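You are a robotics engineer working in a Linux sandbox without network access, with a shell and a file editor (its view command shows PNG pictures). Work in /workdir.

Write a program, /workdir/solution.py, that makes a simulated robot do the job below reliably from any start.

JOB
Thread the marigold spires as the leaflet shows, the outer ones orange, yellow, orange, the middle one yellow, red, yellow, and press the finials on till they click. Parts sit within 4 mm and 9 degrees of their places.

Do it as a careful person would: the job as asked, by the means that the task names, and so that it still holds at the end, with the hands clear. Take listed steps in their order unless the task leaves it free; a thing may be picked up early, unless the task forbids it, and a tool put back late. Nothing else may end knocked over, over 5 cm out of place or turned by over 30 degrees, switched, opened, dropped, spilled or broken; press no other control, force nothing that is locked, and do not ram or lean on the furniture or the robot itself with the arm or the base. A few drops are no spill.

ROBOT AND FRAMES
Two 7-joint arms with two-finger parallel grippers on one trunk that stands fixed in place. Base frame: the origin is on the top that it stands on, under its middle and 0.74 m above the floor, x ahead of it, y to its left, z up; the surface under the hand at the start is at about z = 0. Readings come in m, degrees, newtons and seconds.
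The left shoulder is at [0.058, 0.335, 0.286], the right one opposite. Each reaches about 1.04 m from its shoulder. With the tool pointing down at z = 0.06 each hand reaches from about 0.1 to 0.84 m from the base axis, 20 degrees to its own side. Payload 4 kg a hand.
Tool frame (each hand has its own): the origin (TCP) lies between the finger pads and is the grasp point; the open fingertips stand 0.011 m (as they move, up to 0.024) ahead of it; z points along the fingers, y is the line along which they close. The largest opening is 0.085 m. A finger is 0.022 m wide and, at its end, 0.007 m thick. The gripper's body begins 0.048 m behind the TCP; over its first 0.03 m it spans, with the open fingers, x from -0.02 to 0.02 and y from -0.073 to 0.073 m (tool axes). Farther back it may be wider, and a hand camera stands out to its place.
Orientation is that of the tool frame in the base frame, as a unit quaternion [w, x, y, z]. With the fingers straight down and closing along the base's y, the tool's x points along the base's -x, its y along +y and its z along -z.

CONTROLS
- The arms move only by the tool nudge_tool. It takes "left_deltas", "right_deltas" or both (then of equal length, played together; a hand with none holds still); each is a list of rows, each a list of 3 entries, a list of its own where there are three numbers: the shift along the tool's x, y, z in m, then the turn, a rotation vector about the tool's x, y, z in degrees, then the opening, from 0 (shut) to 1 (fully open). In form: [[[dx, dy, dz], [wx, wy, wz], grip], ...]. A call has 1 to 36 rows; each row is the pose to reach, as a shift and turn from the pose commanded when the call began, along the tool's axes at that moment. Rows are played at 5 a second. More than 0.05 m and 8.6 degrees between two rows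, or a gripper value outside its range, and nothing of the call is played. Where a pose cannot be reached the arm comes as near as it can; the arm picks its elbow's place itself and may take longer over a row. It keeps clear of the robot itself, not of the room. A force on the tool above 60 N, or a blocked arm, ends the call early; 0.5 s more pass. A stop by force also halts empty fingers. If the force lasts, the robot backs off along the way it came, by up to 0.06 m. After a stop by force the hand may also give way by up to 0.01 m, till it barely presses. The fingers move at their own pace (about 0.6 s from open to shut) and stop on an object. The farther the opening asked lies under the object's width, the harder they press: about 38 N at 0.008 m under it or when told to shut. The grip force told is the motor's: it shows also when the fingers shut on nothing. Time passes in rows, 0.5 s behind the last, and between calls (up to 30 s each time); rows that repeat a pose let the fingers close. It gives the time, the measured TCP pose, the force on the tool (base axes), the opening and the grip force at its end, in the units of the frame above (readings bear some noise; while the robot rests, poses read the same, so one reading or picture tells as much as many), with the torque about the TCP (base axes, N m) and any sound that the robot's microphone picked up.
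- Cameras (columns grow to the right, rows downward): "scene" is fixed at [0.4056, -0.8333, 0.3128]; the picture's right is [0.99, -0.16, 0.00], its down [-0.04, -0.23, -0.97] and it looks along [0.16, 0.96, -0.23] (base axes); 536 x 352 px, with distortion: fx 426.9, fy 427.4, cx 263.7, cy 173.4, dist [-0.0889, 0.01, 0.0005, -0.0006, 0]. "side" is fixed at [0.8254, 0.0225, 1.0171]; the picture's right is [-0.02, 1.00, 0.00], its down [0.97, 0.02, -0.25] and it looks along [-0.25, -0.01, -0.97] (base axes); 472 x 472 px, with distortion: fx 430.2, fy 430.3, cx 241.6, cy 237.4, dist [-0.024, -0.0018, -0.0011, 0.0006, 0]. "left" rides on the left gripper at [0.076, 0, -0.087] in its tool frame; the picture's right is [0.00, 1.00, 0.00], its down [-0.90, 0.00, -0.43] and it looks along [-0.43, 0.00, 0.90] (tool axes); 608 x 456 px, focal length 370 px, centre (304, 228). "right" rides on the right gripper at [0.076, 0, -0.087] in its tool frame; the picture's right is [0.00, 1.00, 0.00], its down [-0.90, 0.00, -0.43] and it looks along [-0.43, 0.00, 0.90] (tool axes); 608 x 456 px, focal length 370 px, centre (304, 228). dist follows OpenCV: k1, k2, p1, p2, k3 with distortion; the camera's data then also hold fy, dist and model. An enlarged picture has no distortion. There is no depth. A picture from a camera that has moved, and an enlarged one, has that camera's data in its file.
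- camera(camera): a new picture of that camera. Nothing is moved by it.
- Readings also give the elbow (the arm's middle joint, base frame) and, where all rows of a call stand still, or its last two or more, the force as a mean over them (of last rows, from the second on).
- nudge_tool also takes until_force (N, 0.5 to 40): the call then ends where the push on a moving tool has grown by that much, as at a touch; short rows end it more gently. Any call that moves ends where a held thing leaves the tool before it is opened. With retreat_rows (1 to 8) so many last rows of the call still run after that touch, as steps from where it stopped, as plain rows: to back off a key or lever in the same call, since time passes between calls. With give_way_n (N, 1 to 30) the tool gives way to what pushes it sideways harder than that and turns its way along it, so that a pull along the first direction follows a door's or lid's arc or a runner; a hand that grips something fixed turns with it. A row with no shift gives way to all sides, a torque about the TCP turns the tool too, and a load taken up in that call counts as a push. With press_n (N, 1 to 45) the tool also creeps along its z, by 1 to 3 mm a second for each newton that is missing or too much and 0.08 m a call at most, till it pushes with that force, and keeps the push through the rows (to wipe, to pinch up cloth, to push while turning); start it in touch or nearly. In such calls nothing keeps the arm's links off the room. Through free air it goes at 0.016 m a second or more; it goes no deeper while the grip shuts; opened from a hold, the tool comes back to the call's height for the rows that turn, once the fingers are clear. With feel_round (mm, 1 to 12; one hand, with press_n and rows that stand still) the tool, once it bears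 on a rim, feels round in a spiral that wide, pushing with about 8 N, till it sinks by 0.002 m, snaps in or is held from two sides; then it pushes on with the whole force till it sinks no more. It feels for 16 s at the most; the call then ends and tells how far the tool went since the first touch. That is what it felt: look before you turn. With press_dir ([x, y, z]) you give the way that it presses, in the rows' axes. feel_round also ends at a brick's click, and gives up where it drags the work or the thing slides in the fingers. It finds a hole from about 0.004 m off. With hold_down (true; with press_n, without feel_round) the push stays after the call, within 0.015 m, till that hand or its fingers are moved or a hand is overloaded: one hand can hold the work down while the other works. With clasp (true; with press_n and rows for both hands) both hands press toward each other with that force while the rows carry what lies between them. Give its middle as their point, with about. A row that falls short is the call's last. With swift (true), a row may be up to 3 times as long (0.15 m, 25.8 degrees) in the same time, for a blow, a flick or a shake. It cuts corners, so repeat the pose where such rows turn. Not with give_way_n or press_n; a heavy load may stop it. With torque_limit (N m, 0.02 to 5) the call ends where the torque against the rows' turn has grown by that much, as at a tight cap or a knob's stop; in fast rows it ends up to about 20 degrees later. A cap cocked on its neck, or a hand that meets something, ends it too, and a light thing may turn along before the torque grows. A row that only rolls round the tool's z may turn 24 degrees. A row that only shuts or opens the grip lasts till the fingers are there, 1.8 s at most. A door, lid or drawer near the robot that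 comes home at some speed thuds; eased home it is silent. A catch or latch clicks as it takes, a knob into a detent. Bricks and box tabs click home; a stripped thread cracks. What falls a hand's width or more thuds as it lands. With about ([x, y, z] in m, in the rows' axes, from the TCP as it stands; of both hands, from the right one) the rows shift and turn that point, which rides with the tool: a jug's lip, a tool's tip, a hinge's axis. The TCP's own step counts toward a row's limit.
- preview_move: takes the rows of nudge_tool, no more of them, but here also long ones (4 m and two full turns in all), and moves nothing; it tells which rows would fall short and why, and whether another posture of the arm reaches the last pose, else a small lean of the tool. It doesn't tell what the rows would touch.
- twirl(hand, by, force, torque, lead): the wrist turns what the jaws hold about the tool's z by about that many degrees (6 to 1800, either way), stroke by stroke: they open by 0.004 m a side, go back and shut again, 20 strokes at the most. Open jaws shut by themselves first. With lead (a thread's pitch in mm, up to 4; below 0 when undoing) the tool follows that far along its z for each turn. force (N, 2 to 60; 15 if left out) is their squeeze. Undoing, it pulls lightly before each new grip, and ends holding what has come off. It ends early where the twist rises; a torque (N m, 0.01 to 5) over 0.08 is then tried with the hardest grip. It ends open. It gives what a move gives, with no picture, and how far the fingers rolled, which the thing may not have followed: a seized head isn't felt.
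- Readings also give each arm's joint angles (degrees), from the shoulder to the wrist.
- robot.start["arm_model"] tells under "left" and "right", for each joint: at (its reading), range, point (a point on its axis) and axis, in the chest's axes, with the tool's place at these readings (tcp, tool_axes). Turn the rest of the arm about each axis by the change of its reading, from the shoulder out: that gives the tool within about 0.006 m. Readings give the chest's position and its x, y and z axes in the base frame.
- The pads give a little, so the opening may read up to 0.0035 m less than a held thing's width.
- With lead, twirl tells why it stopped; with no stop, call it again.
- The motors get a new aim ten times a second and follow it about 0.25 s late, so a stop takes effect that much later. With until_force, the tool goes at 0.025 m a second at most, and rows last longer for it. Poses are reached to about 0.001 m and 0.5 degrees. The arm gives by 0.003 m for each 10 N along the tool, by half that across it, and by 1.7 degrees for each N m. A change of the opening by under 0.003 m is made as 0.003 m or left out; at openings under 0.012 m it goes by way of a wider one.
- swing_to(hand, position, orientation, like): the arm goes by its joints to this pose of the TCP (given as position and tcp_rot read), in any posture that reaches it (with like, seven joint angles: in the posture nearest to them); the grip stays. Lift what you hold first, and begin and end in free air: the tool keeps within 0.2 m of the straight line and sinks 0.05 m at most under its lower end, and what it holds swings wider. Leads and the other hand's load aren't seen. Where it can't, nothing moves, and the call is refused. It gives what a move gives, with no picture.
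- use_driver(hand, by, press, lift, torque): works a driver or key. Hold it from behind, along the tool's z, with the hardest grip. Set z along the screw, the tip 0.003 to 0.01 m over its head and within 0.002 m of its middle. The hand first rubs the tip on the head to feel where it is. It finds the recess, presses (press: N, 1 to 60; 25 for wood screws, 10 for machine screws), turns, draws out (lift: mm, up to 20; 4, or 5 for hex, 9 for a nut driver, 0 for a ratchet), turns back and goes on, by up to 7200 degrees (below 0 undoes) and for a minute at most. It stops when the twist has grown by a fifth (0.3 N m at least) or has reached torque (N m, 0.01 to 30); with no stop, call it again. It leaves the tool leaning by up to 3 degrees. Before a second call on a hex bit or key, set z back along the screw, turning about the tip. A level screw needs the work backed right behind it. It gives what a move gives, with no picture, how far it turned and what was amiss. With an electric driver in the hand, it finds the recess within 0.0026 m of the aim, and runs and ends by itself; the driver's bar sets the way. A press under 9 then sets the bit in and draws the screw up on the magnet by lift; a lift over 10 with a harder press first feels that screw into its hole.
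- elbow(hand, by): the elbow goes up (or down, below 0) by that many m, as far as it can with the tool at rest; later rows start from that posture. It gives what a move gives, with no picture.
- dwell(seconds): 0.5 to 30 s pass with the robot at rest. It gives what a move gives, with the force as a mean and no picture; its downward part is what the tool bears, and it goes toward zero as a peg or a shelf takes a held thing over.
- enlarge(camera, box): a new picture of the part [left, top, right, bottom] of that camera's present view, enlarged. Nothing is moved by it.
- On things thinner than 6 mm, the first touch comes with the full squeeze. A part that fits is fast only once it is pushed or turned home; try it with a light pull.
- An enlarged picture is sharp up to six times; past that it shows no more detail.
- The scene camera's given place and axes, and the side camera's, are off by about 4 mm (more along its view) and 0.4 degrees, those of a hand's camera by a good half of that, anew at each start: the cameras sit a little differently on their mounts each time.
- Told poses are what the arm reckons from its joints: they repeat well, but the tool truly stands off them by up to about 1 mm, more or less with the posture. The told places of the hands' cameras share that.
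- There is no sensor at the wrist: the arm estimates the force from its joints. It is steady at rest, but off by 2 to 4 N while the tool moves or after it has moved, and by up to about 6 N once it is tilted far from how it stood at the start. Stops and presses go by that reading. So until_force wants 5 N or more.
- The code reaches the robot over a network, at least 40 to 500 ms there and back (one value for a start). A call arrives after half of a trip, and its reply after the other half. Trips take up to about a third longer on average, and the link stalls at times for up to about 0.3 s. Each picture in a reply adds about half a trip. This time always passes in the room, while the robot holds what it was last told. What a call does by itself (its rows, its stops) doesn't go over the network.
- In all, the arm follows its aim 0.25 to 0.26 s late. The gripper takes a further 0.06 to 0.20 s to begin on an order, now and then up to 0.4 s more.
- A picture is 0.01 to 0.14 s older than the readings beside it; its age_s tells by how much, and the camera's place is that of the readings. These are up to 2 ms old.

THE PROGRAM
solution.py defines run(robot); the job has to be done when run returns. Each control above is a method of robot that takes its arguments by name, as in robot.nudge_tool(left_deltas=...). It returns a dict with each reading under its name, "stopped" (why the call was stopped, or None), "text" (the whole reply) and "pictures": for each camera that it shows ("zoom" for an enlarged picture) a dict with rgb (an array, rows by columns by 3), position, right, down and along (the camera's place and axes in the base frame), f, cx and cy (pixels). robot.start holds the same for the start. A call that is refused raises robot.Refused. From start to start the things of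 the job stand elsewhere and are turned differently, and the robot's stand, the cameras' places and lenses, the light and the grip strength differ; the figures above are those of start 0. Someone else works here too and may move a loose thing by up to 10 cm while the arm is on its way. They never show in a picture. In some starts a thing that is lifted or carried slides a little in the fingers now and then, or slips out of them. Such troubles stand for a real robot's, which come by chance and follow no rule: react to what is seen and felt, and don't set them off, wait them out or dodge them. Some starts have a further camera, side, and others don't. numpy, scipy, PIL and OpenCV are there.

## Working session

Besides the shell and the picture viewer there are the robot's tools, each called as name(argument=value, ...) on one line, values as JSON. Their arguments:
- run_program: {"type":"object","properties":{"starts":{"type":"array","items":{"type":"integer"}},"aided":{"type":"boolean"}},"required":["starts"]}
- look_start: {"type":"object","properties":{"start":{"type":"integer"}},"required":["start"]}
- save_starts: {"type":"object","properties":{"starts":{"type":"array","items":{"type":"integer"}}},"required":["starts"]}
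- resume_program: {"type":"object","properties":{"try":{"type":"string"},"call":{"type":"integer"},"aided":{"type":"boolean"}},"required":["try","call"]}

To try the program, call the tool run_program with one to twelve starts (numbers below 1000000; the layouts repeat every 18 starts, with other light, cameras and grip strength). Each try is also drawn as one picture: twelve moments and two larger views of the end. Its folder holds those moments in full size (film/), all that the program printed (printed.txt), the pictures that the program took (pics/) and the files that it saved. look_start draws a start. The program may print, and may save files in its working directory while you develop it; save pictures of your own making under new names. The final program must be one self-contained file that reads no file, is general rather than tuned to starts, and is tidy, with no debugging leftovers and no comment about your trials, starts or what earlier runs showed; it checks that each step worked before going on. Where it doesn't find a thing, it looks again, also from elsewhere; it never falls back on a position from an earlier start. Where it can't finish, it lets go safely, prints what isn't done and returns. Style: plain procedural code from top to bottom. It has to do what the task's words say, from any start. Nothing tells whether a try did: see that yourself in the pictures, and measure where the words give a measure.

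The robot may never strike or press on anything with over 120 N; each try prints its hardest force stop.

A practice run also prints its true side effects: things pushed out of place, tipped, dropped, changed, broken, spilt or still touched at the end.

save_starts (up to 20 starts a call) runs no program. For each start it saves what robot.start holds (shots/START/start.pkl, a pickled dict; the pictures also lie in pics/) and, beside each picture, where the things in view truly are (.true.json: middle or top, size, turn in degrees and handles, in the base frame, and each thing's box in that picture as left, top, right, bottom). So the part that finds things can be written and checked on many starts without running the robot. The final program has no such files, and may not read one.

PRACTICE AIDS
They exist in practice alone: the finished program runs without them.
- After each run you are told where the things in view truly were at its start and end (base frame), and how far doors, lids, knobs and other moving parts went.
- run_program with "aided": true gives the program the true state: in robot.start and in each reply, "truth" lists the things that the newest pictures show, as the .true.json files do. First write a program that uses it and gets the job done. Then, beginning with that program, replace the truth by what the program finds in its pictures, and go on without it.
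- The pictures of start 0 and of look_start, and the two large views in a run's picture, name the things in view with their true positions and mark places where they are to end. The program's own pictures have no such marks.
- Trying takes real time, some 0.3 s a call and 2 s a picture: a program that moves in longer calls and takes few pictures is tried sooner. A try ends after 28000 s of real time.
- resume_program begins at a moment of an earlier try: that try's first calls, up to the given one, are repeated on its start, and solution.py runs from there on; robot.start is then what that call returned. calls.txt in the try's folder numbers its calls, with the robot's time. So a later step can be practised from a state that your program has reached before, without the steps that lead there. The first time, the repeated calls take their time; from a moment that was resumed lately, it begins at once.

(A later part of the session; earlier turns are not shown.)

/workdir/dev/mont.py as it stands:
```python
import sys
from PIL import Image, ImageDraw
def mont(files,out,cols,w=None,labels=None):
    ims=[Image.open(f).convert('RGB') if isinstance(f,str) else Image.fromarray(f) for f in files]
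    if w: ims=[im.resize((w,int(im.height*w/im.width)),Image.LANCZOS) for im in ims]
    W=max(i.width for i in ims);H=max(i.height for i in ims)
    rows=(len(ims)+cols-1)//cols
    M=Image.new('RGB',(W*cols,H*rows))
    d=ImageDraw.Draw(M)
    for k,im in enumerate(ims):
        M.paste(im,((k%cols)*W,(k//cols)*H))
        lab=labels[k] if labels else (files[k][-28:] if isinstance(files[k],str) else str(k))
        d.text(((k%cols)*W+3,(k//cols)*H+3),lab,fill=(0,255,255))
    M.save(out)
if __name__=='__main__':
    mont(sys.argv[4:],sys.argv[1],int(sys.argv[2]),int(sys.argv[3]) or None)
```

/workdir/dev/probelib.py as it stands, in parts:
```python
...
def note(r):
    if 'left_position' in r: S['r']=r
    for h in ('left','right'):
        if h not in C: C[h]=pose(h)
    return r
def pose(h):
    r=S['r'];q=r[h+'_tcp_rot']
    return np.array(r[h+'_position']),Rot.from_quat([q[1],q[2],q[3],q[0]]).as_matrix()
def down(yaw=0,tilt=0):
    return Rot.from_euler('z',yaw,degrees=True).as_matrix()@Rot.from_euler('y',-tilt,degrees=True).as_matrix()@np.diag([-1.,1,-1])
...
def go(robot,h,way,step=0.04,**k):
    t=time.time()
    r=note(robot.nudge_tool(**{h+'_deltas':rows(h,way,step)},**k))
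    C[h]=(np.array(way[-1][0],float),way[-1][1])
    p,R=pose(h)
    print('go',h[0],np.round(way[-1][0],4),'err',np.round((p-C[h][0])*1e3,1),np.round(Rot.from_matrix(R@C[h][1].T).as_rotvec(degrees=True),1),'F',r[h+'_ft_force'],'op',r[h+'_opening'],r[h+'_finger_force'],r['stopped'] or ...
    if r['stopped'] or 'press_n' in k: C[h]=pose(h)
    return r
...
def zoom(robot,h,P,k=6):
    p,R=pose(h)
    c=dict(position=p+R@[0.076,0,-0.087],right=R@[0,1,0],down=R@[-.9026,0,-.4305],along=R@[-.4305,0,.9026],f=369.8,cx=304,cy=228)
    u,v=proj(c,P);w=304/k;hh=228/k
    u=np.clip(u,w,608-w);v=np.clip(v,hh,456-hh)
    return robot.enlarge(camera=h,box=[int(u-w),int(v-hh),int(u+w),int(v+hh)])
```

```bash
cd /workdir; head -37 runs/004_start0/printed.txt | cut -c1-700 | sed 's/stopped in row.*/STOP/'; python3 dev/mont.py dev/m1.png 3 0 $(ls runs/004_start0/pics/*.png | grep -v /000)
```

```text
{'stopped': None, 'text': 'every row is in reach', 'every row is in reach': '', 'pictures': {}} 0.1422863006591797
{'stopped': None, 'text': 'right hand would fall short: row 10, 11, 12, 13, 14, 15 (row 10: joint 4 at its end (1 is at the shoulder); short by 0.024 m and 0.0 degrees; no clear posture reaches the last pose from here)', 'right hand would fall short': 'row 10, 11, 12, 13, 14, 15 (row 10: joint 4 at its end (1 is at the shoulder); short by 0.024 m and 0.0 degrees; no clear posture reaches the last pose from here)', 'pictures': {}} 0.2814452648162842
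{'stopped': None, 'text': 'every row is in reach', 'every row is in reach': '', 'pictures': {}} 0.12472295761108398
{'stopped': None, 'text': 'right hand would fall short: row 13 (row 13: joint 6, 7 at its end (1 is at the shoulder); short by 0.008 m and 10.0 degrees; another posture of the arm reaches the last pose)', 'right hand would fall short': 'row 13 (row 13: joint 6, 7 at its end (1 is at the shoulder); short by 0.008 m and 10.0 degrees; another posture of the arm reaches the last pose)', 'pictures': {}} 0.23254847526550293
{'stopped': None, 'text': 'right hand would fall short: row 10 (row 10: the arm would meet the other arm; short by 0.032 m and 0.0 degrees; no clear posture reaches the last pose from here; it does with the tool turned by [15.0, 0.0, 0.0] degrees about the base axes)', 'right hand would fall short': 'row 10 (row 10: the arm would meet the other arm; short by 0.032 m and 0.0 degrees; no clear posture reaches the last pose from here; it does with the tool turned by [15.0, 0.0, 0.0] degrees about the base axes)', 'pictures': {}} 0.2609109878540039
go l [0.43 0.12 0.4 ] err [ 0.3  1.2 -0.2] [-0.2 -0.1  0.3] F [-1.6, -2.9, -3.4] op 0.0852 0.1  
go r [ 0.43  -0.17   0.285] err [ 0.1 -0.1 -0.5] [ 0.   0.1 -0.1] F [-0.9, 0.0, 0.0] op 0.0432 0.0  
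go r [ 0.43  -0.17   0.285] err [-1.4  0.3 -0.4] [ 0.3 -0.2 -4.1] F [0.2, -0.7, 1.2] op 0.0432 0.1  
go r [ 0.43  -0.17   0.285] err [-2.   0.3 -0.9] [ 0.1 -0.1 -4.1] F [0.6, -0.7, 1.3] op 0.0213 0.0  
go r [ 0.43  -0.17   0.285] err [-1.6  0.6 -0.5] [ 0.3 -0.3 -4.1] F [-0.5, 1.3, 0.5] op 0.0213 0.0  
go l [0.48 0.25 0.35] err [-0.2 -0.3  0.7] [0.1 0.  0.1] F [0.3, -1.2, -3.0] op 0.0852 0.1  
go r [ 0.38 -0.2   0.06] err [-3.4  4.9 -0.9] [ 0.3 -0.2 -4. ] F [0.4, 0.4, 1.3] op 0.0852 0.0  
go r [ 0.38 -0.2   0.01] err [-3.3  5.5  8.8] [ 0.2 -0.2 -4. ] F [1.2, 1.0, 3.4] op 0.0852 0.1 STOP
go r [ 0.38 -0.2   0.06] err [ 0.2 -0.7  0.5] [-0.2  0.1 -0.1] F [-0.2, 0.2, -1.3] op 0.0644 0.1  
go r [ 0.38 -0.2   0.01] err [ 0.  -1.1 15.4] [-0.2  0.1 -0.1] F [-0.9, 0.1, 2.4] op 0.0644 0.0 STOP
go r [ 0.38 -0.2   0.06] err [0.1 1.  0.4] [-0.1  0.  -0.1] F [0.3, 0.7, 0.7] op 0.0473 0.0  
go r [ 0.38 -0.2   0.01] err [ 0.2  0.7 19.1] [-0.1  0.  -0.1] F [-0.3, 0.1, 2.0] op 0.0473 0.0 STOP
go r [ 0.38 -0.2   0.06] err [ 0.1 -0.2  0.2] [ 0.5 -0.1 -0.1] F [0.9, -0.8, 1.1] op 0.0304 0.0  
go r [ 0.38 -0.2   0.01] err [ 0.5  0.  21.4] [ 0.3 -0.1  0. ] F [0.5, 0.4, 2.9] op 0.0304 0.0 STOP
go r [ 0.38 -0.2   0.06] err [-1.   0.  -0.3] [ 0.   0.  -0.1] F [-0.4, -0.2, -0.8] op 0.0213 0.1  
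go r [ 0.38 -0.2   0.01] err [-0.2 -0.1 21.7] [0. 0. 0.] F [-0.8, -0.6, 2.2] op 0.0213 0.1 STOP
go r [ 0.38 -0.2   0.06] err [-0.4 -0.3  0.4] [0. 0. 0.] F [-0.5, -0.2, -0.2] op 0.0 28.0  
go r [ 0.38 -0.2   0.01] err [-0.4 -0.1 21.5] [0.  0.1 0. ] F [-0.3, 0.2, 3.1] op 0.0 27.4 STOP
go r [ 0.38 -0.2   0.06] err [-0.3  0.3  0.3] [0. 0. 0.] F [0.5, 0.0, -0.8] op 0.034 0.0  
go r [ 0.3805 -0.2     0.06  ] err [0.5 0.4 0. ] [0.  0.1 0. ] F [-0.2, 0.0, -0.8] op 0.034 0.1  
go r [ 0.381 -0.2    0.06 ] err [-0.1  0.4  0. ] [0.  0.1 0. ] F [-0.2, -0.1, -0.7] op 0.034 0.0  
go r [ 0.382 -0.2    0.06 ] err [-0.1  0.   0. ] [0.  0.1 0. ] F [-0.5, 0.1, -0.4] op 0.034 0.0  
go r [ 0.381 -0.2    0.06 ] err [0.8 0.  0. ] [0.  0.1 0. ] F [-0.5, 0.2, -0.4] op 0.034 0.0  
go r [ 0.38 -0.2   0.06] err [ 0.   0.2 -0.2] [0. 0. 0.] F [0.7, 0.1, 0.1] op 0.034 0.0  
go r [ 0.38  -0.199  0.06 ] err [ 0.4  0.2 -0.3] [0. 0. 0.] F [0.7, -0.5, 0.1] op 0.034 0.1  
go r [ 0.38  -0.198  0.06 ] err [ 0.4  0.3 -0.3] [0.  0.1 0. ] F [0.5, -0.5, -0.1] op 0.034 0.0  
go r [ 0.38 -0.2   0.06] err [ 0.2  0.2 -0.2] [0.  0.1 0. ] F [0.4, 0.1, -0.3] op 0.034 0.0  
go r [ 0.38 -0.2   0.05] err [-0.3  0.4  0. ] [0.  0.1 0. ] F [0.7, 0.0, 1.4] op 0.034 0.1  
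go r [ 0.38 -0.2   0.04] err [-0.2  0.3  0. ] [-0.1  0.1  0. ] F [0.7, -0.4, 1.9] op 0.034 0.0  
go r [ 0.478 -0.229  0.07 ] err [0.6 0.  0. ] [0.  0.2 0. ] F [0.4, 0.1, 0.8] op 0.034 0.0  
go r [ 0.478 -0.229  0.02 ] err [ 0.4  0.3 23.8] [0.  0.1 0. ] F [-0.7, 0.2, 2.2] op 0.034 0.1 STOP
go r [ 0.478  -0.229   0.0468] err [0.2 0.1 0.5] [-0.1 -0.5  0. ] F [0.2, -0.1, -0.1] op 0.034 0.0  
```

View /workdir/dev/m1.png

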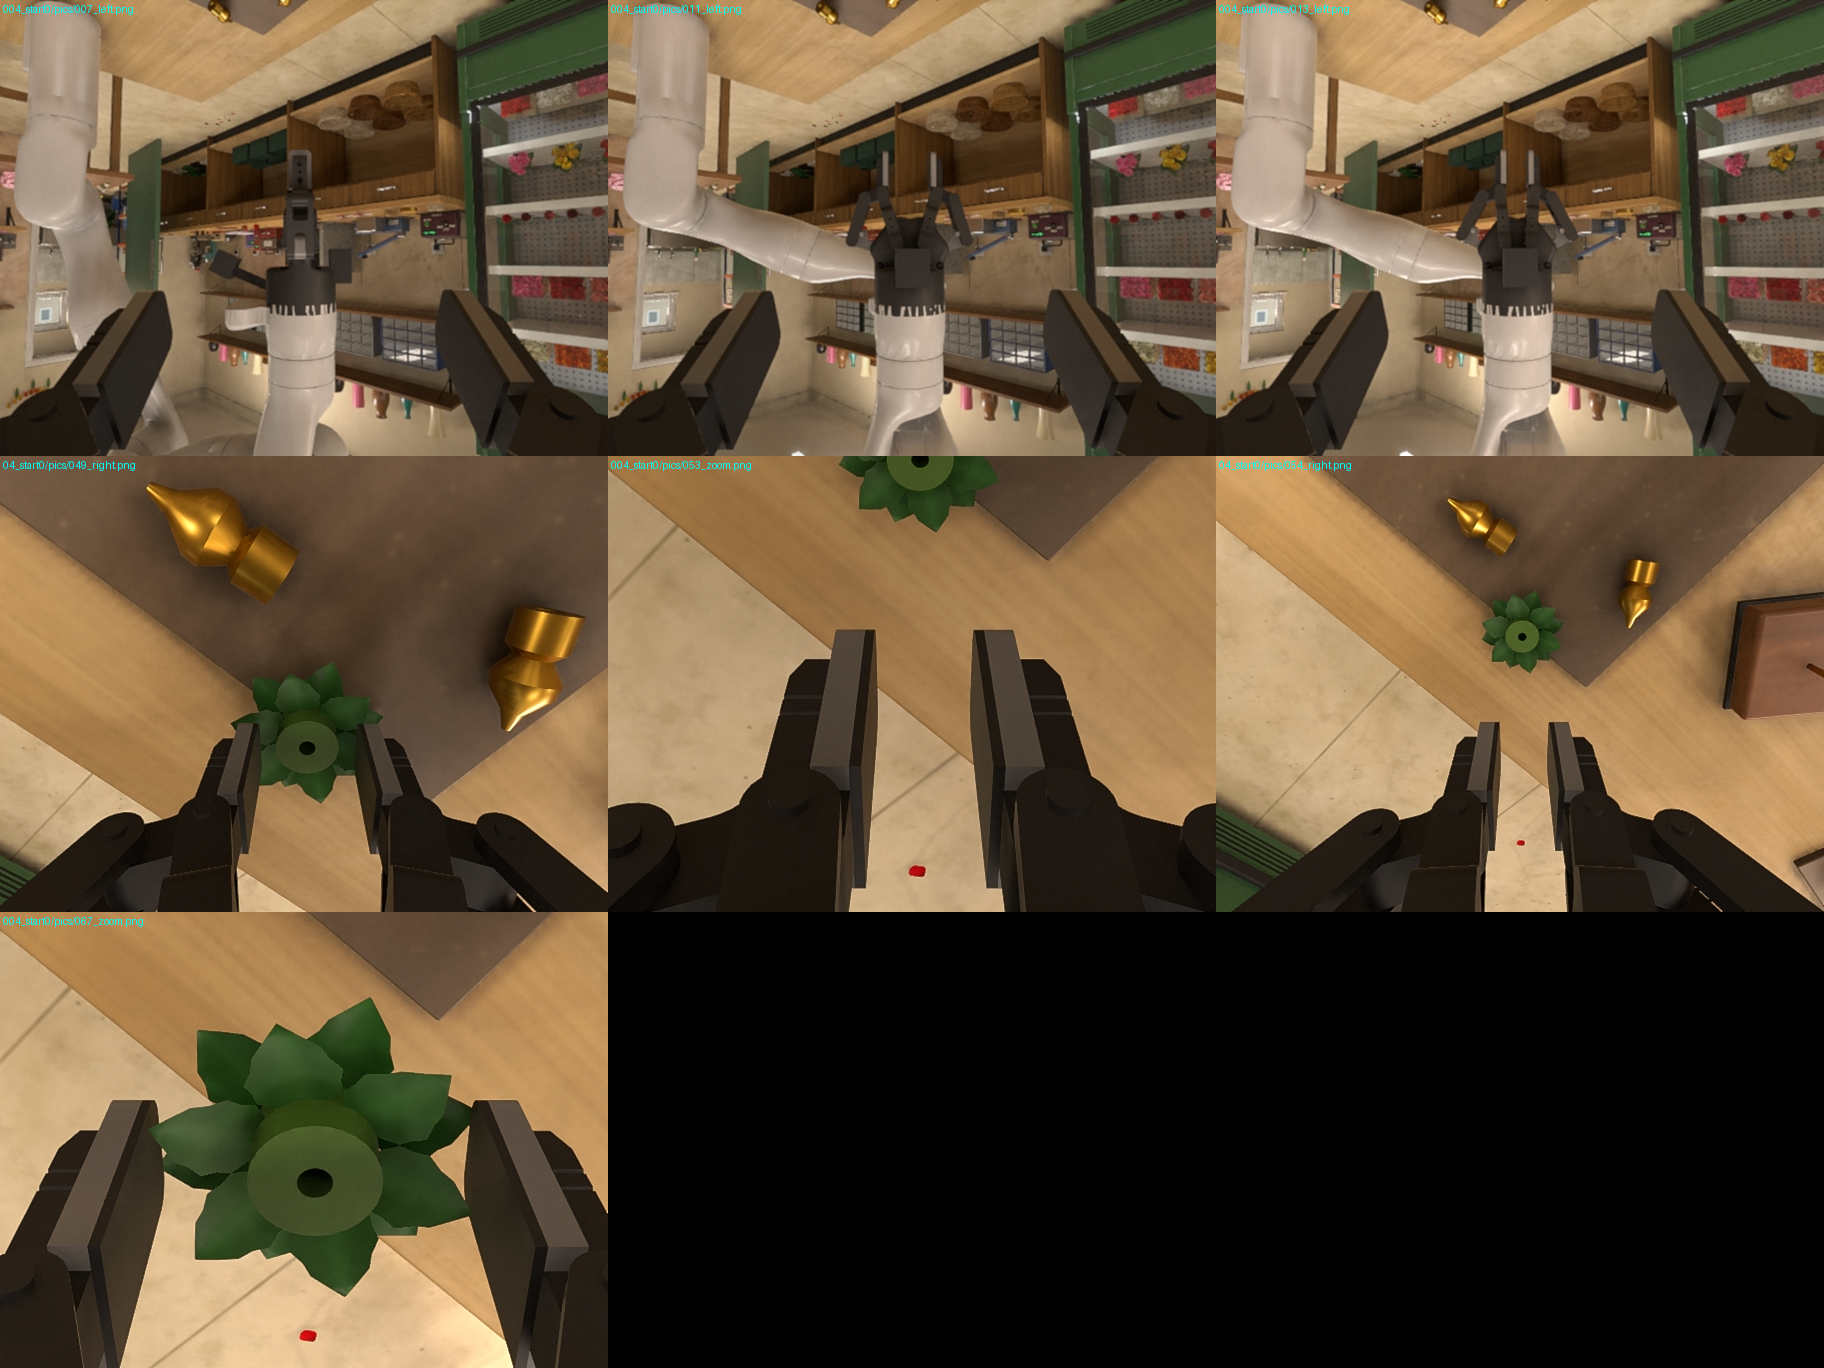

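```bash
cd /workdir; sed -i "s/r\['stopped'\] or '', \[/(r['stopped'] or '')[:70], [/; s/'chest','time'))/'chest','time','stopped'))/" dev/probelib.py; cat dev/probelib.py > solution.py; cat >> solution.py <<'E'
def run(robot):
    note(robot.start)
    D=down()
    ROD=np.array([0.4868,0.0482,0])
    Z=np.array([0,0,1.])
    h='right'
    L=np.array([0.478,-0.229,0.0])
    go(robot,h,[(L+.08*Z,D,.85),(L+.031*Z,D,.85)])
    go(robot,h,[(L+.031*Z,D,.6)]*3)
    go(robot,h,[(L+.22*Z,D,.6),(ROD+.22*Z,D,.6)])
    zoom(robot,h,ROD+.21*Z,4);zoom(robot,h,ROD+.14*Z,4)
    go(robot,h,[(ROD+.18*Z,D,.6)])
    go(robot,h,[(ROD+.108*Z,D,.6)],step=.004,until_force=6)
    zoom(robot,h,ROD+.11*Z,2)
    go(robot,h,[(ROD+.108*Z,D,.8)]*3+[(ROD+.22*Z,D,.8)])
    zoom(robot,h,ROD+.08*Z,2)
    go(robot,h,[([.4,-.25,.25],D,.8)])
    h='left'
    for k,M in enumerate(([0.626,0.224,0],[0.752,0.323,0],[0.689,0.273,0])):
        M=np.array(M)
        go(robot,h,[(M+.2*Z,D,.75),(M+.08*Z,D,.75),(M+.034*Z,D,.75)])
        g=(.46,.42,.42)[k]
        go(robot,h,[(M+.034*Z,D,g)]*3)
        go(robot,h,[(M+.22*Z,D,g),(ROD+.22*Z,D,g)])
        zoom(robot,h,ROD+.226*Z,4);zoom(robot,h,ROD+.14*Z,4)
        go(robot,h,[(ROD+.18*Z,D,g)])
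        go(robot,h,[(ROD+.108*Z,D,g)],step=.004,until_force=6)
        zoom(robot,h,ROD+.12*Z,2)
        p=C[h][0]
        go(robot,h,[(p,D,.7)]*3+[(ROD+.22*Z,D,.7)])
        zoom(robot,h,ROD+.12*Z,3)
    go(robot,h,[([.45,.35,.35],D,.8)])
    h='right'
    az=-19;a=np.array([np.cos(np.radians(az)),np.sin(np.radians(az)),0])
    G=down(az,-45)
    c=np.array([0.452,-0.156,0.018])
    A=c+a*(0.017-0.021);A[2]=0.0095
    P=A-G@[-.011,0,.0237]
    print(G,P)
    go(robot,h,[(P+.12*Z,G,.45),(P-.05*G[:,2],G,.45)])
    zoom(robot,h,c,3)
    go(robot,h,[(P,G,.45)],step=.005,until_force=6)
    zoom(robot,h,c,2.5)
    go(robot,h,[(C[h][0],G,.1)]*3)
    go(robot,h,[(P+.1*Z,G,.1)])
    zoom(robot,h,c+.1*Z,2.5)
    T=down(7,45)
    off=G.T@(c-a*.021-P)
    B=ROD+.17*Z-T@off
    go(robot,h,[(P+.2*Z,G,.1),(B+.05*Z,T,.1),(B,T,.1)])
    zoom(robot,h,ROD+.18*Z,2)
    go(robot,h,[(B-.016*Z,T,.1)])
    zoom(robot,h,ROD+.165*Z,2)
    r=go(robot,h,[(B-.04*Z,T,.1)],step=.002,until_force=6)
    zoom(robot,h,ROD+.16*Z,2)
    for i in range(12):
        r=go(robot,h,[(C[h][0]-.0015*Z,T,.1)]*3)
        if 'click' in r['text'] or r['right_ft_force'][2]>45: break
    zoom(robot,h,ROD+.16*Z,2)
    go(robot,h,[(C[h][0]-.001*Z,T,.1)]*3)
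    p=pose(h)[0]
    go(robot,h,[(p,T,.1)]*3)
    go(robot,h,[(p+.002*Z,T,.1)]*3)
    go(robot,h,[(p,T,.1),(p,T,.5),(p,T,.5),(p-.05*T[:,2],T,.5)])
    zoom(robot,h,ROD+.15*Z,2)
E
```

```text
(no output)
```

run_program(starts=[0])

```text
start 0: the program ran to its end; ended at 107 s after 73 calls; force stops 0; side effects: none; picture: runs/005_start0/film.png
truly, at the start (base frame, m): teak plinth middle [0.487, 0.048, 0.075], turned 97.0 degrees; leaf ring middle [0.309, -0.185, 0.016], turned 81.0 degrees; leaf ring middle [0.478, -0.229, 0.016], turned -139.0 degrees; leaf ring middle [0.271, -0.092, 0.014], turned -61.0 degrees; orange silk marigold middle [0.725, 0.098, 0.024], turned 128.0 degrees; yellow silk marigold middle [0.851, 0.197, 0.024], turned 168.0 degrees; orange silk marigold middle [0.788, 0.147, 0.024], turned -152.0 degrees; yellow silk marigold middle [0.801, 0.26, 0.024], turned -112.0 degrees; red silk marigold middle [0.752, 0.323, 0.024], turned -72.0 degrees; yellow silk marigold middle [0.626, 0.224, 0.024], turned -32.0 degrees; orange silk marigold middle [0.676, 0.161, 0.024], turned 8.0 degrees; yellow silk marigold middle [0.689, 0.273, 0.024], turned 48.0 degrees; orange silk marigold middle [0.738, 0.21, 0.024], turned 88.0 degrees; brass finial middle [0.314, -0.289, 0.018], turned -161.0 degrees; brass finial middle [0.409, -0.254, 0.018], turned 133.0 degrees; brass finial middle [0.452, -0.156, 0.018], turned -109.0 degrees
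truly, at the end (base frame, m): teak plinth middle [0.487, 0.048, 0.075], turned 97.0 degrees; leaf ring middle [0.309, -0.185, 0.016], turned 81.0 degrees; leaf ring middle [0.487, 0.049, 0.036], turned -140.0 degrees; leaf ring middle [0.271, -0.092, 0.014], turned -61.0 degrees; orange silk marigold middle [0.725, 0.098, 0.024], turned 128.0 degrees; yellow silk marigold middle [0.851, 0.197, 0.024], turned 168.0 degrees; orange silk marigold middle [0.788, 0.147, 0.024], turned -152.0 degrees; yellow silk marigold middle [0.801, 0.26, 0.024], turned -112.0 degrees; red silk marigold middle [0.486, 0.049, 0.06], turned -69.0 degrees; yellow silk marigold middle [0.655, 0.215, 0.024], turned -30.0 degrees; orange silk marigold middle [0.676, 0.161, 0.024], turned 8.0 degrees; yellow silk marigold middle [0.488, 0.048, 0.092], turned 48.0 degrees; orange silk marigold middle [0.738, 0.21, 0.024], turned 88.0 degrees; brass finial middle [0.314, -0.289, 0.018], turned -161.0 degrees; brass finial middle [0.409, -0.254, 0.018], turned 133.0 degrees; brass finial middle [0.485, 0.048, 0.159], turned -160.0 degrees
58  0.23021145]
 [ 0.70710678  0.         -0.70710678]] [ 0.45670892 -0.15762141  0.03403661]
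go r [ 0.4901 -0.1691  0.0694] err [ 0.3  0.5 -0.2] [0.1 0.  0.3] F [-1.4, -1.3, 2.1] op 0.0381 0.0  
go r [ 0.4567 -0.1576  0.034 ] err [-0.3  0.7 -0. ] [-0.  -0.2  0.3] F [-1.0, -1.9, 0.2] op 0.0381 0.0  
go r [ 0.4567 -0.1576  0.034 ] err [ 0.5  0.4 -0.4] [-0.1 -0.3  0.3] F [-1.2, -1.5, -0.1] op 0.0213 37.6  
go r [ 0.4567 -0.1576  0.134 ] err [0.1 0.  0.2] [ 0.  -0.1  0.2] F [-1.4, -1.0, -1.6] op 0.0213 37.9  
go r [0.4709 0.0462 0.196 ] err [0.9 0.1 0.5] [ 0.  -0.   0.1] F [1.9, 0.0, 0.0] op 0.0213 37.3  
go r [0.4709 0.0462 0.18  ] err [0.1 0.2 0.6] [ 0.  -0.1  0.1] F [1.7, 0.3, -0.6] op 0.0213 37.3  
go r [0.4709 0.0462 0.156 ] err [ 0.1  0.8 13.8] [ 0.3 -0.2  0.1] F [1.3, 0.6, 1.5] op 0.0213 37.8 stopped in row 9 (right hand): the force on the tool changed by as muc 
go r [0.471  0.047  0.1683] err [-0.2 -0.2  1.2] [-0.   0.1  0.2] F [2.1, 2.5, 3.3] op 0.0213 37.4  
go r [0.471  0.047  0.1668] err [0.  0.  2.5] [-0.   0.1  0.2] F [1.4, 2.0, 5.3] op 0.0213 37.8  
go r [0.471  0.047  0.1653] err [0.  0.2 3.6] [ 0.  -0.   0.1] F [1.1, 1.7, 6.7] op 0.0213 37.4  
go r [0.471  0.047  0.1638] err [0.2 0.3 4.7] [ 0.1 -0.2  0.1] F [0.5, 1.5, 9.2] op 0.0213 37.9  
go r [0.471  0.047  0.1623] err [0.2 0.4 6.1] [ 0.1 -0.3  0.2] F [-0.2, 1.1, 11.2] op 0.0213 38.3  
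go r [0.471  0.047  0.1608] err [0.  0.  4.2] [-0.1 -0.1  0.2] F [-0.3, 1.4, 9.2] op 0.0213 38.0  
go r [0.471  0.047  0.1593] err [-0.1  0.   5.6] [ 0.1 -0.3  0.1] F [-0.7, 1.2, 12.5] op 0.0213 37.7  
go r [0.471  0.047  0.1578] err [-0.1  0.   7.1] [ 0.1 -0.4  0.1] F [-1.2, 0.8, 14.3] op 0.0213 38.0  
go r [0.471  0.047  0.1563] err [-0.1  0.   8.5] [ 0.1 -0.5  0.1] F [-2.4, -0.1, 17.6] op 0.0213 38.1  
go r [0.471  0.047  0.1548] err [-0.2  0.1 10. ] [ 0.1 -0.6  0.1] F [-2.9, -0.6, 19.0] op 0.0213 37.6  
go r [0.471  0.047  0.1533] err [-0.2  0.1 11.5] [ 0.2 -0.8  0. ] F [-3.8, -1.2, 22.1] op 0.0213 37.3  
go r [0.471  0.047  0.1518] err [-0.2  0.1 12.9] [ 0.3 -0.9 -0.1] F [-3.9, -1.6, 23.9] op 0.0213 37.7  
go r [0.471  0.047  0.1508] err [-0.2  0.1 13.9] [ 0.3 -1.  -0.1] F [-4.3, -1.9, 25.4] op 0.0213 37.5  
go r [0.4708 0.0471 0.1647] err [0.2 0.  0.3] [-0.1  0.1  0.2] F [2.5, 2.4, 5.3] op 0.0213 37.7  
go r [0.4708 0.0471 0.1667] err [ 0.  -0.4 -1.7] [-0.2  0.2  0.3] F [2.9, 3.3, 1.3] op 0.0213 37.5  
go r [0.4357 0.0428 0.2001] err [ 0.1 -0.6 -1.2] [-0.1  0.2 -0.2] F [2.6, 0.2, -1.5] op 0.0428 0.1
```

```bash
cd /workdir; head -27 runs/005_start0/printed.txt | cut -c1-200 ; grep -i -c click runs/005_start0/printed.txt; python3 dev/mont.py dev/m1.png 5 400 $(ls runs/005_start0/pics/*.png | grep -v /000)
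```

```text
go r [ 0.478 -0.229  0.031] err [ 0.1  0.  -0.2] [ 0.   0.1 -0.2] F [-0.9, 0.2, 1.8] op 0.0724 0.1  
go r [ 0.478 -0.229  0.031] err [-0.1  0.3 -0.1] [ 0.   0.1 -0.1] F [-0.8, 0.4, 1.7] op 0.0547 18.4  
go r [0.4868 0.0482 0.22  ] err [-0.1 -0.2  0.8] [ 0.   0.1 -0.1] F [0.4, -1.3, 0.5] op 0.0547 17.8  
go r [0.4868 0.0482 0.18  ] err [0.1 0.6 1.3] [ 0.   0.1 -0.1] F [0.4, -0.9, -0.1] op 0.0547 18.3  
go r [0.4868 0.0482 0.108 ] err [-0.1  0.5  0.8] [ 0.   0.1 -0.1] F [-0.4, 1.7, 1.7] op 0.0547 17.5  
go r [0.4868 0.0482 0.22  ] err [-0.1  0.   0.4] [ 0.   0.1 -0.1] F [-0.2, 0.4, 0.9] op 0.068 0.0  
go r [ 0.4  -0.25  0.25] err [0.1 0.2 0.1] [ 0.3 -0.2  0. ] F [0.2, 1.2, 0.3] op 0.068 0.1  
go l [0.626 0.224 0.034] err [ 0.3  0.2 -0.4] [ 0.  -0.1  0. ] F [0.4, -2.2, -2.4] op 0.0644 0.0  
go l [0.626 0.224 0.034] err [-0.1  0.  -0.4] [ 0.  -0.1  0. ] F [0.2, -1.3, -2.2] op 0.0393 0.0  
go l [0.4868 0.0482 0.22  ] err [-0.6  0.3 -0.2] [ 0.2 -0.2  0.1] F [0.1, -0.4, -1.8] op 0.0393 0.0  
go l [0.4868 0.0482 0.18  ] err [-0.2 -0.4  0.3] [0. 0. 0.] F [-0.7, -0.7, -2.6] op 0.0393 0.0  
go l [0.4868 0.0482 0.108 ] err [ 0.5 -0.1  0.2] [-0.1  0.   0. ] F [-1.1, -2.0, -1.9] op 0.0393 0.1  
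go l [0.4868 0.0482 0.22  ] err [-0.1 -0.1  0.5] [-0.1 -0.1  0.1] F [-1.1, -1.7, -2.5] op 0.0592 0.1  
go l [0.752 0.323 0.034] err [0.7 0.6 0.3] [ 0.  -0.1  0.1] F [0.3, -0.4, -1.6] op 0.0644 0.1  
go l [0.752 0.323 0.034] err [ 0.3  0.5 -0.1] [-0.1 -0.1  0.1] F [0.6, -0.5, -1.4] op 0.0423 22.6  
go l [0.4868 0.0482 0.22  ] err [-0.1  0.2  0.6] [0.  0.  0.2] F [0.1, -1.0, -0.8] op 0.0423 22.1  
go l [0.4868 0.0482 0.18  ] err [ 0.4 -0.2 -0.7] [0.  0.2 0.1] F [-0.5, -0.5, -2.2] op 0.0423 23.2  
go l [0.4868 0.0482 0.108 ] err [ 0.  -0.1 -0.6] [0.  0.2 0.1] F [0.6, -1.0, -1.3] op 0.0423 22.6  
go l [0.4868 0.0482 0.22  ] err [-0.1  0.1  0.7] [-0.1  0.1  0.1] F [-0.3, -0.8, -2.6] op 0.0592 0.1  
go l [0.689 0.273 0.034] err [-0.1  0.1  0.5] [0.  0.1 0.1] F [-0.5, 0.0, -3.1] op 0.0644 0.1  
go l [0.689 0.273 0.034] err [-0.4  0.3  0.1] [0.  0.2 0.1] F [-1.2, 0.3, -2.9] op 0.0449 31.0  
go l [0.4868 0.0482 0.22  ] err [-0.4  0.2  1. ] [0.1 0.  0.1] F [0.8, 0.4, -3.4] op 0.0449 30.6  
go l [0.4868 0.0482 0.18  ] err [-0.6  0.1 -0.4] [0.  0.2 0.1] F [-1.4, -1.8, -1.8] op 0.0449 30.4  
go l [0.4868 0.0482 0.108 ] err [0.3 0.  0. ] [0.  0.2 0.1] F [-0.9, -0.5, -2.2] op 0.0449 30.7  
go l [0.4868 0.0482 0.22  ] err [-0.5  0.3  0.8] [-0.1  0.1  0.1] F [-0.4, -1.6, -2.0] op 0.0597 0.0  
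go l [0.45 0.35 0.35] err [-0.1  0.4  0.2] [-0.1  0.1  0.1] F [-1.9, -2.0, -2.6] op 0.0683 0.0  
[[-0.6685826   0.32556815 -0.6685826 ]
0
```

View /workdir/dev/m1.png

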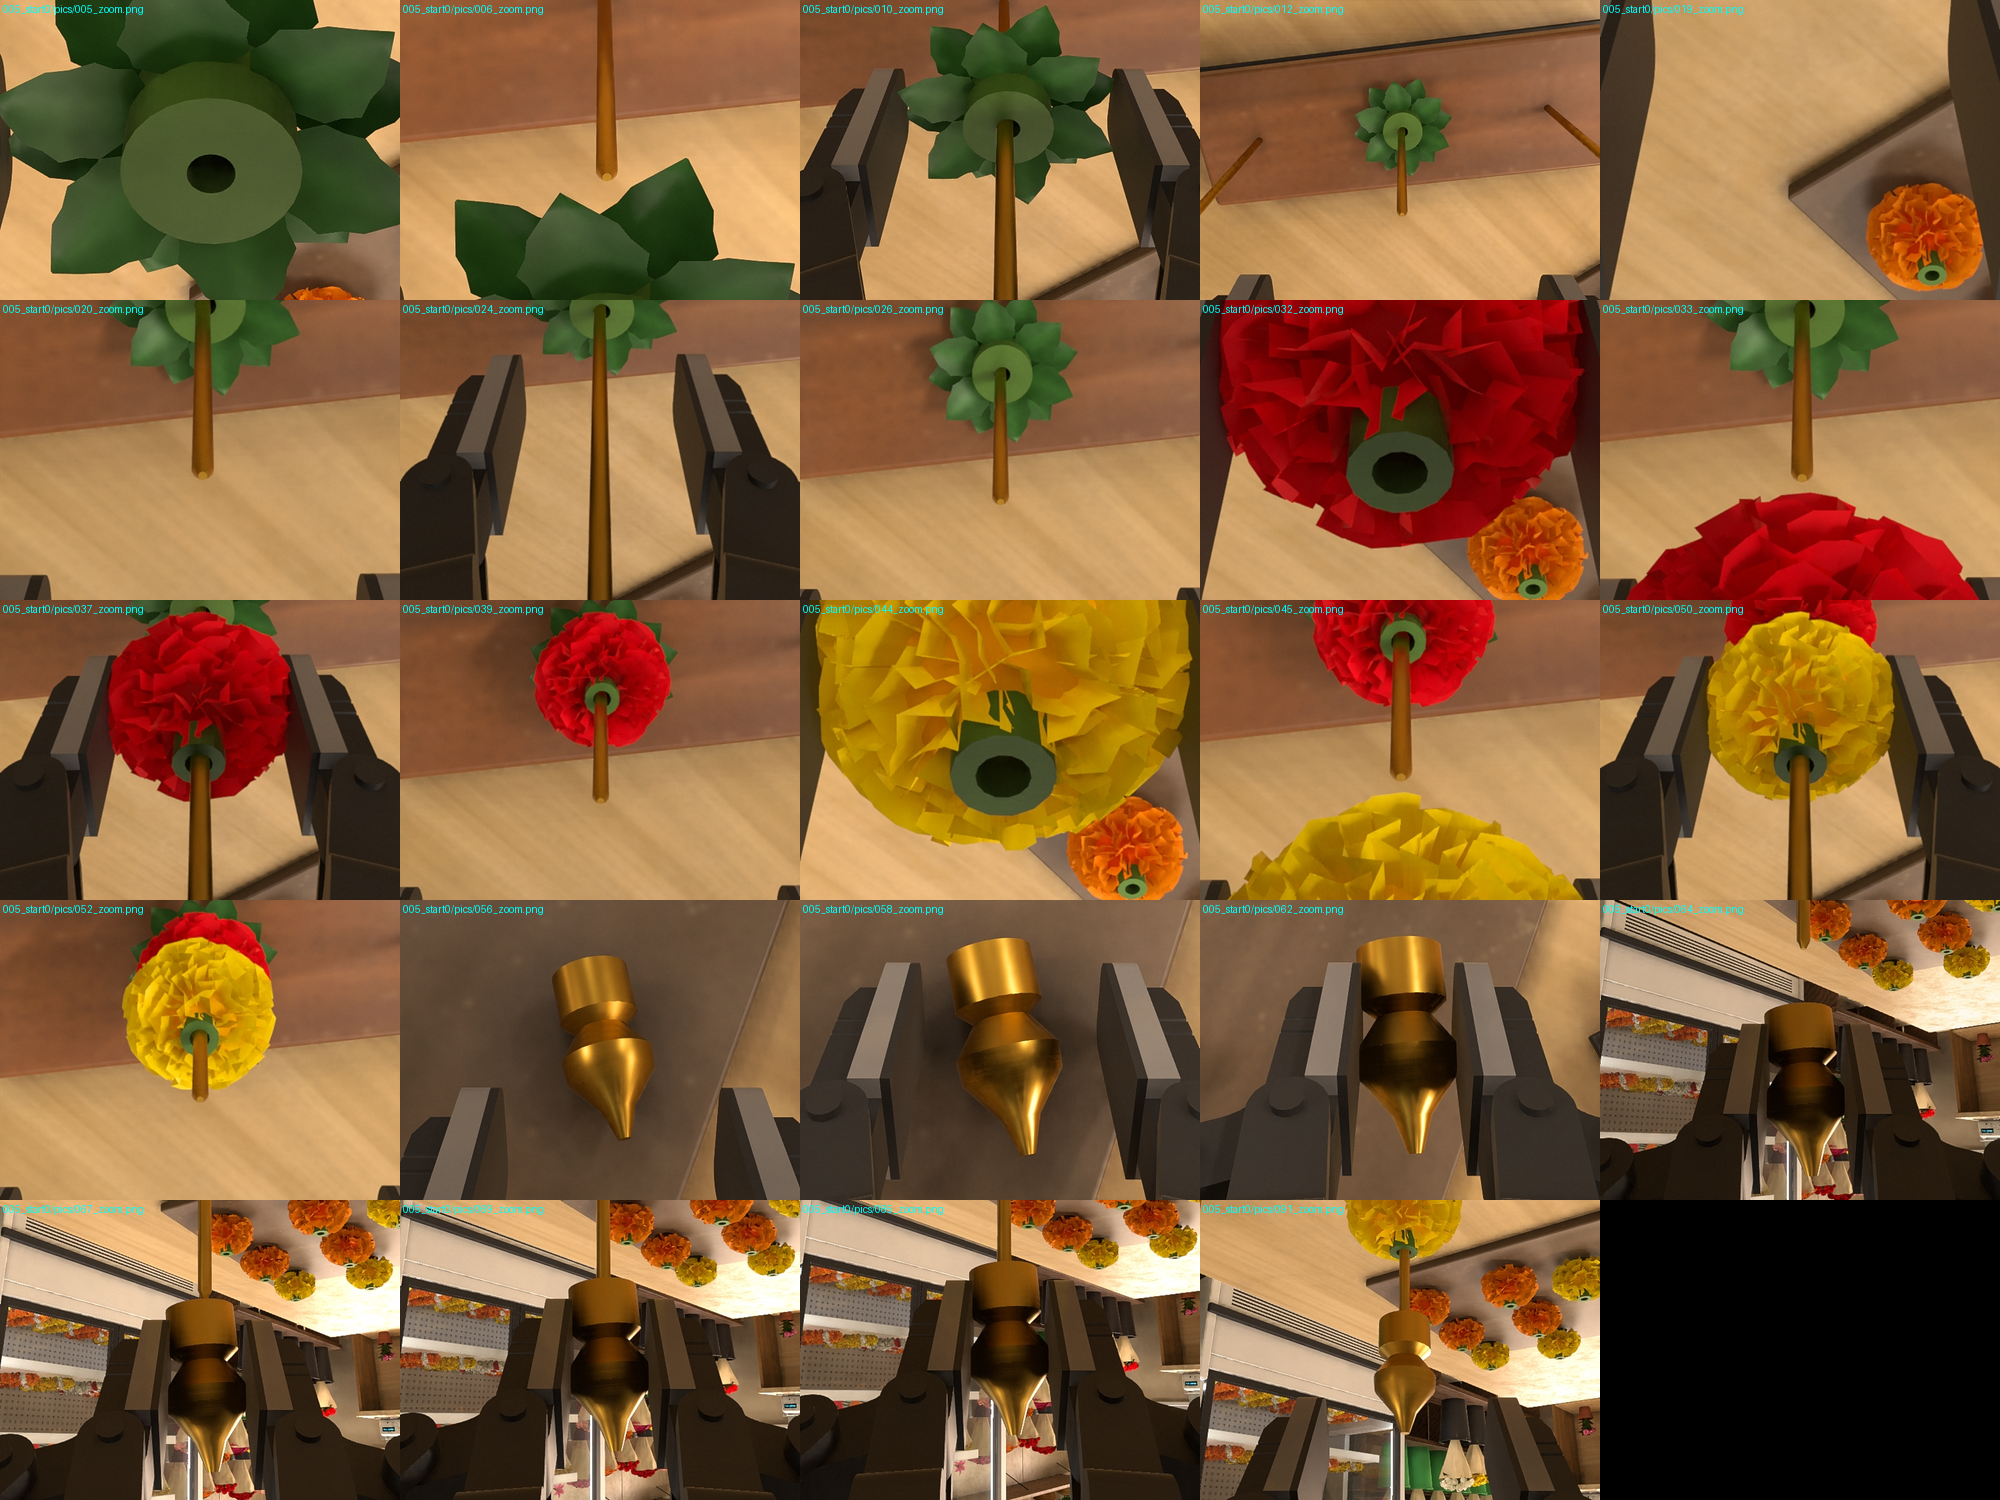

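```bash
cd /workdir; cp solution.py dev/probe5.py; python3 - <<'E'
s=open('solution.py').read()
s=s.replace("([0.626,0.224,0],[0.752,0.323,0],[0.689,0.273,0])","([0.626,0.224,0],[0.752,0.323,0],[0.689,0.273,0])")
s=s.replace("        go(robot,h,[(M+.2*Z,D,.75),(M+.08*Z,D,.75),(M+.034*Z,D,.75)])\n","""        go(robot,h,[(M+.2*Z,D,.75),(M+.08*Z,D,.75)])
        T=robot.camera(camera=h)['truth']
        M=min((np.array(t['centre']) for t in T if ('yellow','red','yellow')[k] in t['name']),key=lambda c:np.linalg.norm(c-M))*[1,1,0]
        print(M)
        go(robot,h,[(M+.08*Z,D,.75),(M+.034*Z,D,.75)])
""")
s=s.replace("g=(.46,.42,.42)[k]","g=.44")
s=s.replace("        zoom(robot,h,ROD+.226*Z,4);zoom(robot,h,ROD+.14*Z,4)\n","").replace("        zoom(robot,h,ROD+.12*Z,2)\n","").replace("ROD+.108*Z,D,g)],step","ROD+(.108,.108,.135)[k]*Z,D,g)],step")
s=s.replace("T=down(7,45)","T=down(7,48)").replace("az=-19","az=-12")
s=s.replace("""    for i in range(12):
        r=go(robot,h,[(C[h][0]-.0015*Z,T,.1)]*3)
        if 'click' in r['text'] or r['right_ft_force'][2]>45: break
""","""    for i in range(18):
        r=go(robot,h,[(C[h][0]-.002*Z,T,.1)]*3)
        print([k for k in r if not k.startswith(('left','right','chest'))], len(r['text']))
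        if 'click' in r['text'] or r['right_ft_force'][2]>45: break
    print(r['text'])
""")
s+="""    for w in (-60,-30,30):
        go(robot,h,[(ROD+.165*Z-.05*down(w,48)[:,2],down(w,48),1)])
        zoom(robot,h,ROD+.155*Z,5)
"""
open('solution.py','w').write(s)
E
```

```text
(no output)
```

run_program(starts=[0], aided=true)

```text
start 0: the program ran to its end; ended at 122 s after 81 calls; force stops 0; side effects: none; picture: runs/006_start0/film.png
truly, at the start (base frame, m): teak plinth middle [0.487, 0.048, 0.075], turned 97.0 degrees; leaf ring middle [0.309, -0.185, 0.016], turned 81.0 degrees; leaf ring middle [0.478, -0.229, 0.016], turned -139.0 degrees; leaf ring middle [0.271, -0.092, 0.014], turned -61.0 degrees; orange silk marigold middle [0.725, 0.098, 0.024], turned 128.0 degrees; yellow silk marigold middle [0.851, 0.197, 0.024], turned 168.0 degrees; orange silk marigold middle [0.788, 0.147, 0.024], turned -152.0 degrees; yellow silk marigold middle [0.801, 0.26, 0.024], turned -112.0 degrees; red silk marigold middle [0.752, 0.323, 0.024], turned -72.0 degrees; yellow silk marigold middle [0.626, 0.224, 0.024], turned -32.0 degrees; orange silk marigold middle [0.676, 0.161, 0.024], turned 8.0 degrees; yellow silk marigold middle [0.689, 0.273, 0.024], turned 48.0 degrees; orange silk marigold middle [0.738, 0.21, 0.024], turned 88.0 degrees; brass finial middle [0.314, -0.289, 0.018], turned -161.0 degrees; brass finial middle [0.409, -0.254, 0.018], turned 133.0 degrees; brass finial middle [0.452, -0.156, 0.018], turned -109.0 degrees
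truly, at the end (base frame, m): teak plinth middle [0.487, 0.048, 0.075], turned 97.0 degrees; leaf ring middle [0.309, -0.185, 0.016], turned 81.0 degrees; leaf ring middle [0.487, 0.049, 0.036], turned -145.0 degrees; leaf ring middle [0.271, -0.092, 0.014], turned -61.0 degrees; orange silk marigold middle [0.725, 0.098, 0.024], turned 128.0 degrees; yellow silk marigold middle [0.851, 0.197, 0.024], turned 168.0 degrees; orange silk marigold middle [0.788, 0.147, 0.024], turned -152.0 degrees; yellow silk marigold middle [0.801, 0.26, 0.024], turned -112.0 degrees; red silk marigold middle [0.487, 0.049, 0.092], turned -67.0 degrees; yellow silk marigold middle [0.487, 0.048, 0.06], turned -28.0 degrees; orange silk marigold middle [0.676, 0.161, 0.024], turned 8.0 degrees; yellow silk marigold middle [0.488, 0.048, 0.124], turned 49.0 degrees; orange silk marigold middle [0.738, 0.21, 0.024], turned 88.0 degrees; brass finial middle [0.314, -0.289, 0.018], turned -161.0 degrees; brass finial middle [0.409, -0.254, 0.018], turned 133.0 degrees; brass finial middle [0.487, 0.048, 0.162], turned -158.0 degrees
.1425] err [ 1.4 -0.6 18.2] [ 0.8 -1.6 -0.7] F [-2.8, -4.6, 30.5] op 0.0204 36.7  
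['stopped', 'text', 'time', 'truth', 'pictures'] 864
go r [0.4696 0.0467 0.1405] err [ 1.4 -0.6 20.2] [ 0.8 -1.7 -0.8] F [-3.6, -5.2, 33.9] op 0.0204 36.6  
['stopped', 'text', 'time', 'truth', 'pictures'] 862
go r [0.4696 0.0467 0.1385] err [ 1.4 -0.6 22.1] [ 0.9 -1.7 -0.7] F [-4.4, -5.8, 37.5] op 0.0204 36.8  
['stopped', 'text', 'time', 'truth', 'pictures'] 863
go r [0.4696 0.0467 0.1365] err [ 1.4 -0.5 24. ] [ 0.9 -1.8 -0.9] F [-5.3, -6.4, 40.8] op 0.0204 36.0  
['stopped', 'text', 'time', 'truth', 'pictures'] 868
go r [0.4696 0.0467 0.1345] err [ 1.4 -0.5 25.9] [ 1.  -1.9 -1. ] F [-6.1, -7.1, 44.4] op 0.0204 36.8  
['stopped', 'text', 'time', 'truth', 'pictures'] 868
go r [0.4696 0.0467 0.1325] err [ 1.4 -0.5 27.8] [ 1.1 -1.9 -0.9] F [-6.9, -7.8, 47.7] op 0.0204 36.7  
['stopped', 'text', 'time', 'truth', 'pictures'] 866
time: 109.0
left_position: [0.4493, 0.3501, 0.3505]
left_tcp_rot: [0.001, 0.0, 1.0, 0.0]
left_ft_force: [0.2, -1.7, -1.7]
left_mean force: [0.16, -1.65, -1.87]
left_ft_torque: [0.16, 0.02, 0.09]
left_opening: 0.0683
left_finger_force: 0.1
left_joint angles: [-53.5, 31.7, -85.0, 85.0, 31.6, 91.6, 150.4]
left_elbow: [0.179, 0.51, 0.647]
right_position: [0.471, 0.0462, 0.1603]
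right_tcp_rot: [0.422, -0.045, 0.905, 0.029]
right_ft_force: [-6.9, -7.8, 47.7]
right_mean force: [-7.06, -7.88, 47.58]
right_ft_torque: [-0.31, 0.22, -0.32]
right_opening: 0.0204
right_finger_force: 36.7
right_joint angles: [62.2, 34.4, -1.3, 116.5, 95.4, 40.6, 38.3]
right_elbow: [0.1752, -0.122, 0.6329]
right joints allow a turn about the tool's z of: [210.0, -140.0]
chest position: [-0.0003, -0.0, 0.2859]
chest axes: [[1.0, 0.0, 0.0008], [0.0, 1.0, 0.0001], [-0.0008, -0.0001, 1.0]]
go r [0.4696 0.0467 0.1315] err [ 1.4 -0.5 28.7] [ 1.1 -2.1 -0.9] F [-7.6, -8.2, 49.6] op 0.0204 36.7  
go r [0.471  0.0462 0.1602] err [ 0.  -0.2  0.5] [ 0.3  0.  -0.3] F [2.9, 0.8, 0.9] op 0.0204 36.3  
go r [0.471  0.0462 0.1622] err [ 0.  -0.2 -1.4] [ 0.3  0.1 -0.3] F [2.9, 1.0, -2.3] op 0.0204 36.4  
go r [0.4341 0.0417 0.1937] err [-0.7 -0.5 -0.3] [-0.1  0.1 -0.3] F [2.3, 1.0, -0.6] op 0.0428 0.0  
go r [0.4682 0.0804 0.1985] err [-0.2 -0.3 -1. ] [ 0.  -0.1 -0.4] F [-1.1, 1.2, -0.4] op 0.0852 0.0  
go r [0.4546 0.0668 0.1985] err [-0.6 -0.2 -0.1] [-0.2 -0.1 -0. ] F [1.4, 2.6, -1.3] op 0.0852 0.1  
go r [0.4546 0.0296 0.1985] err [-0.7 -1.3 -1.3] [-0.2  0.2  0. ] F [2.5, 0.3, -1.0] op 0.0852 0.0
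```

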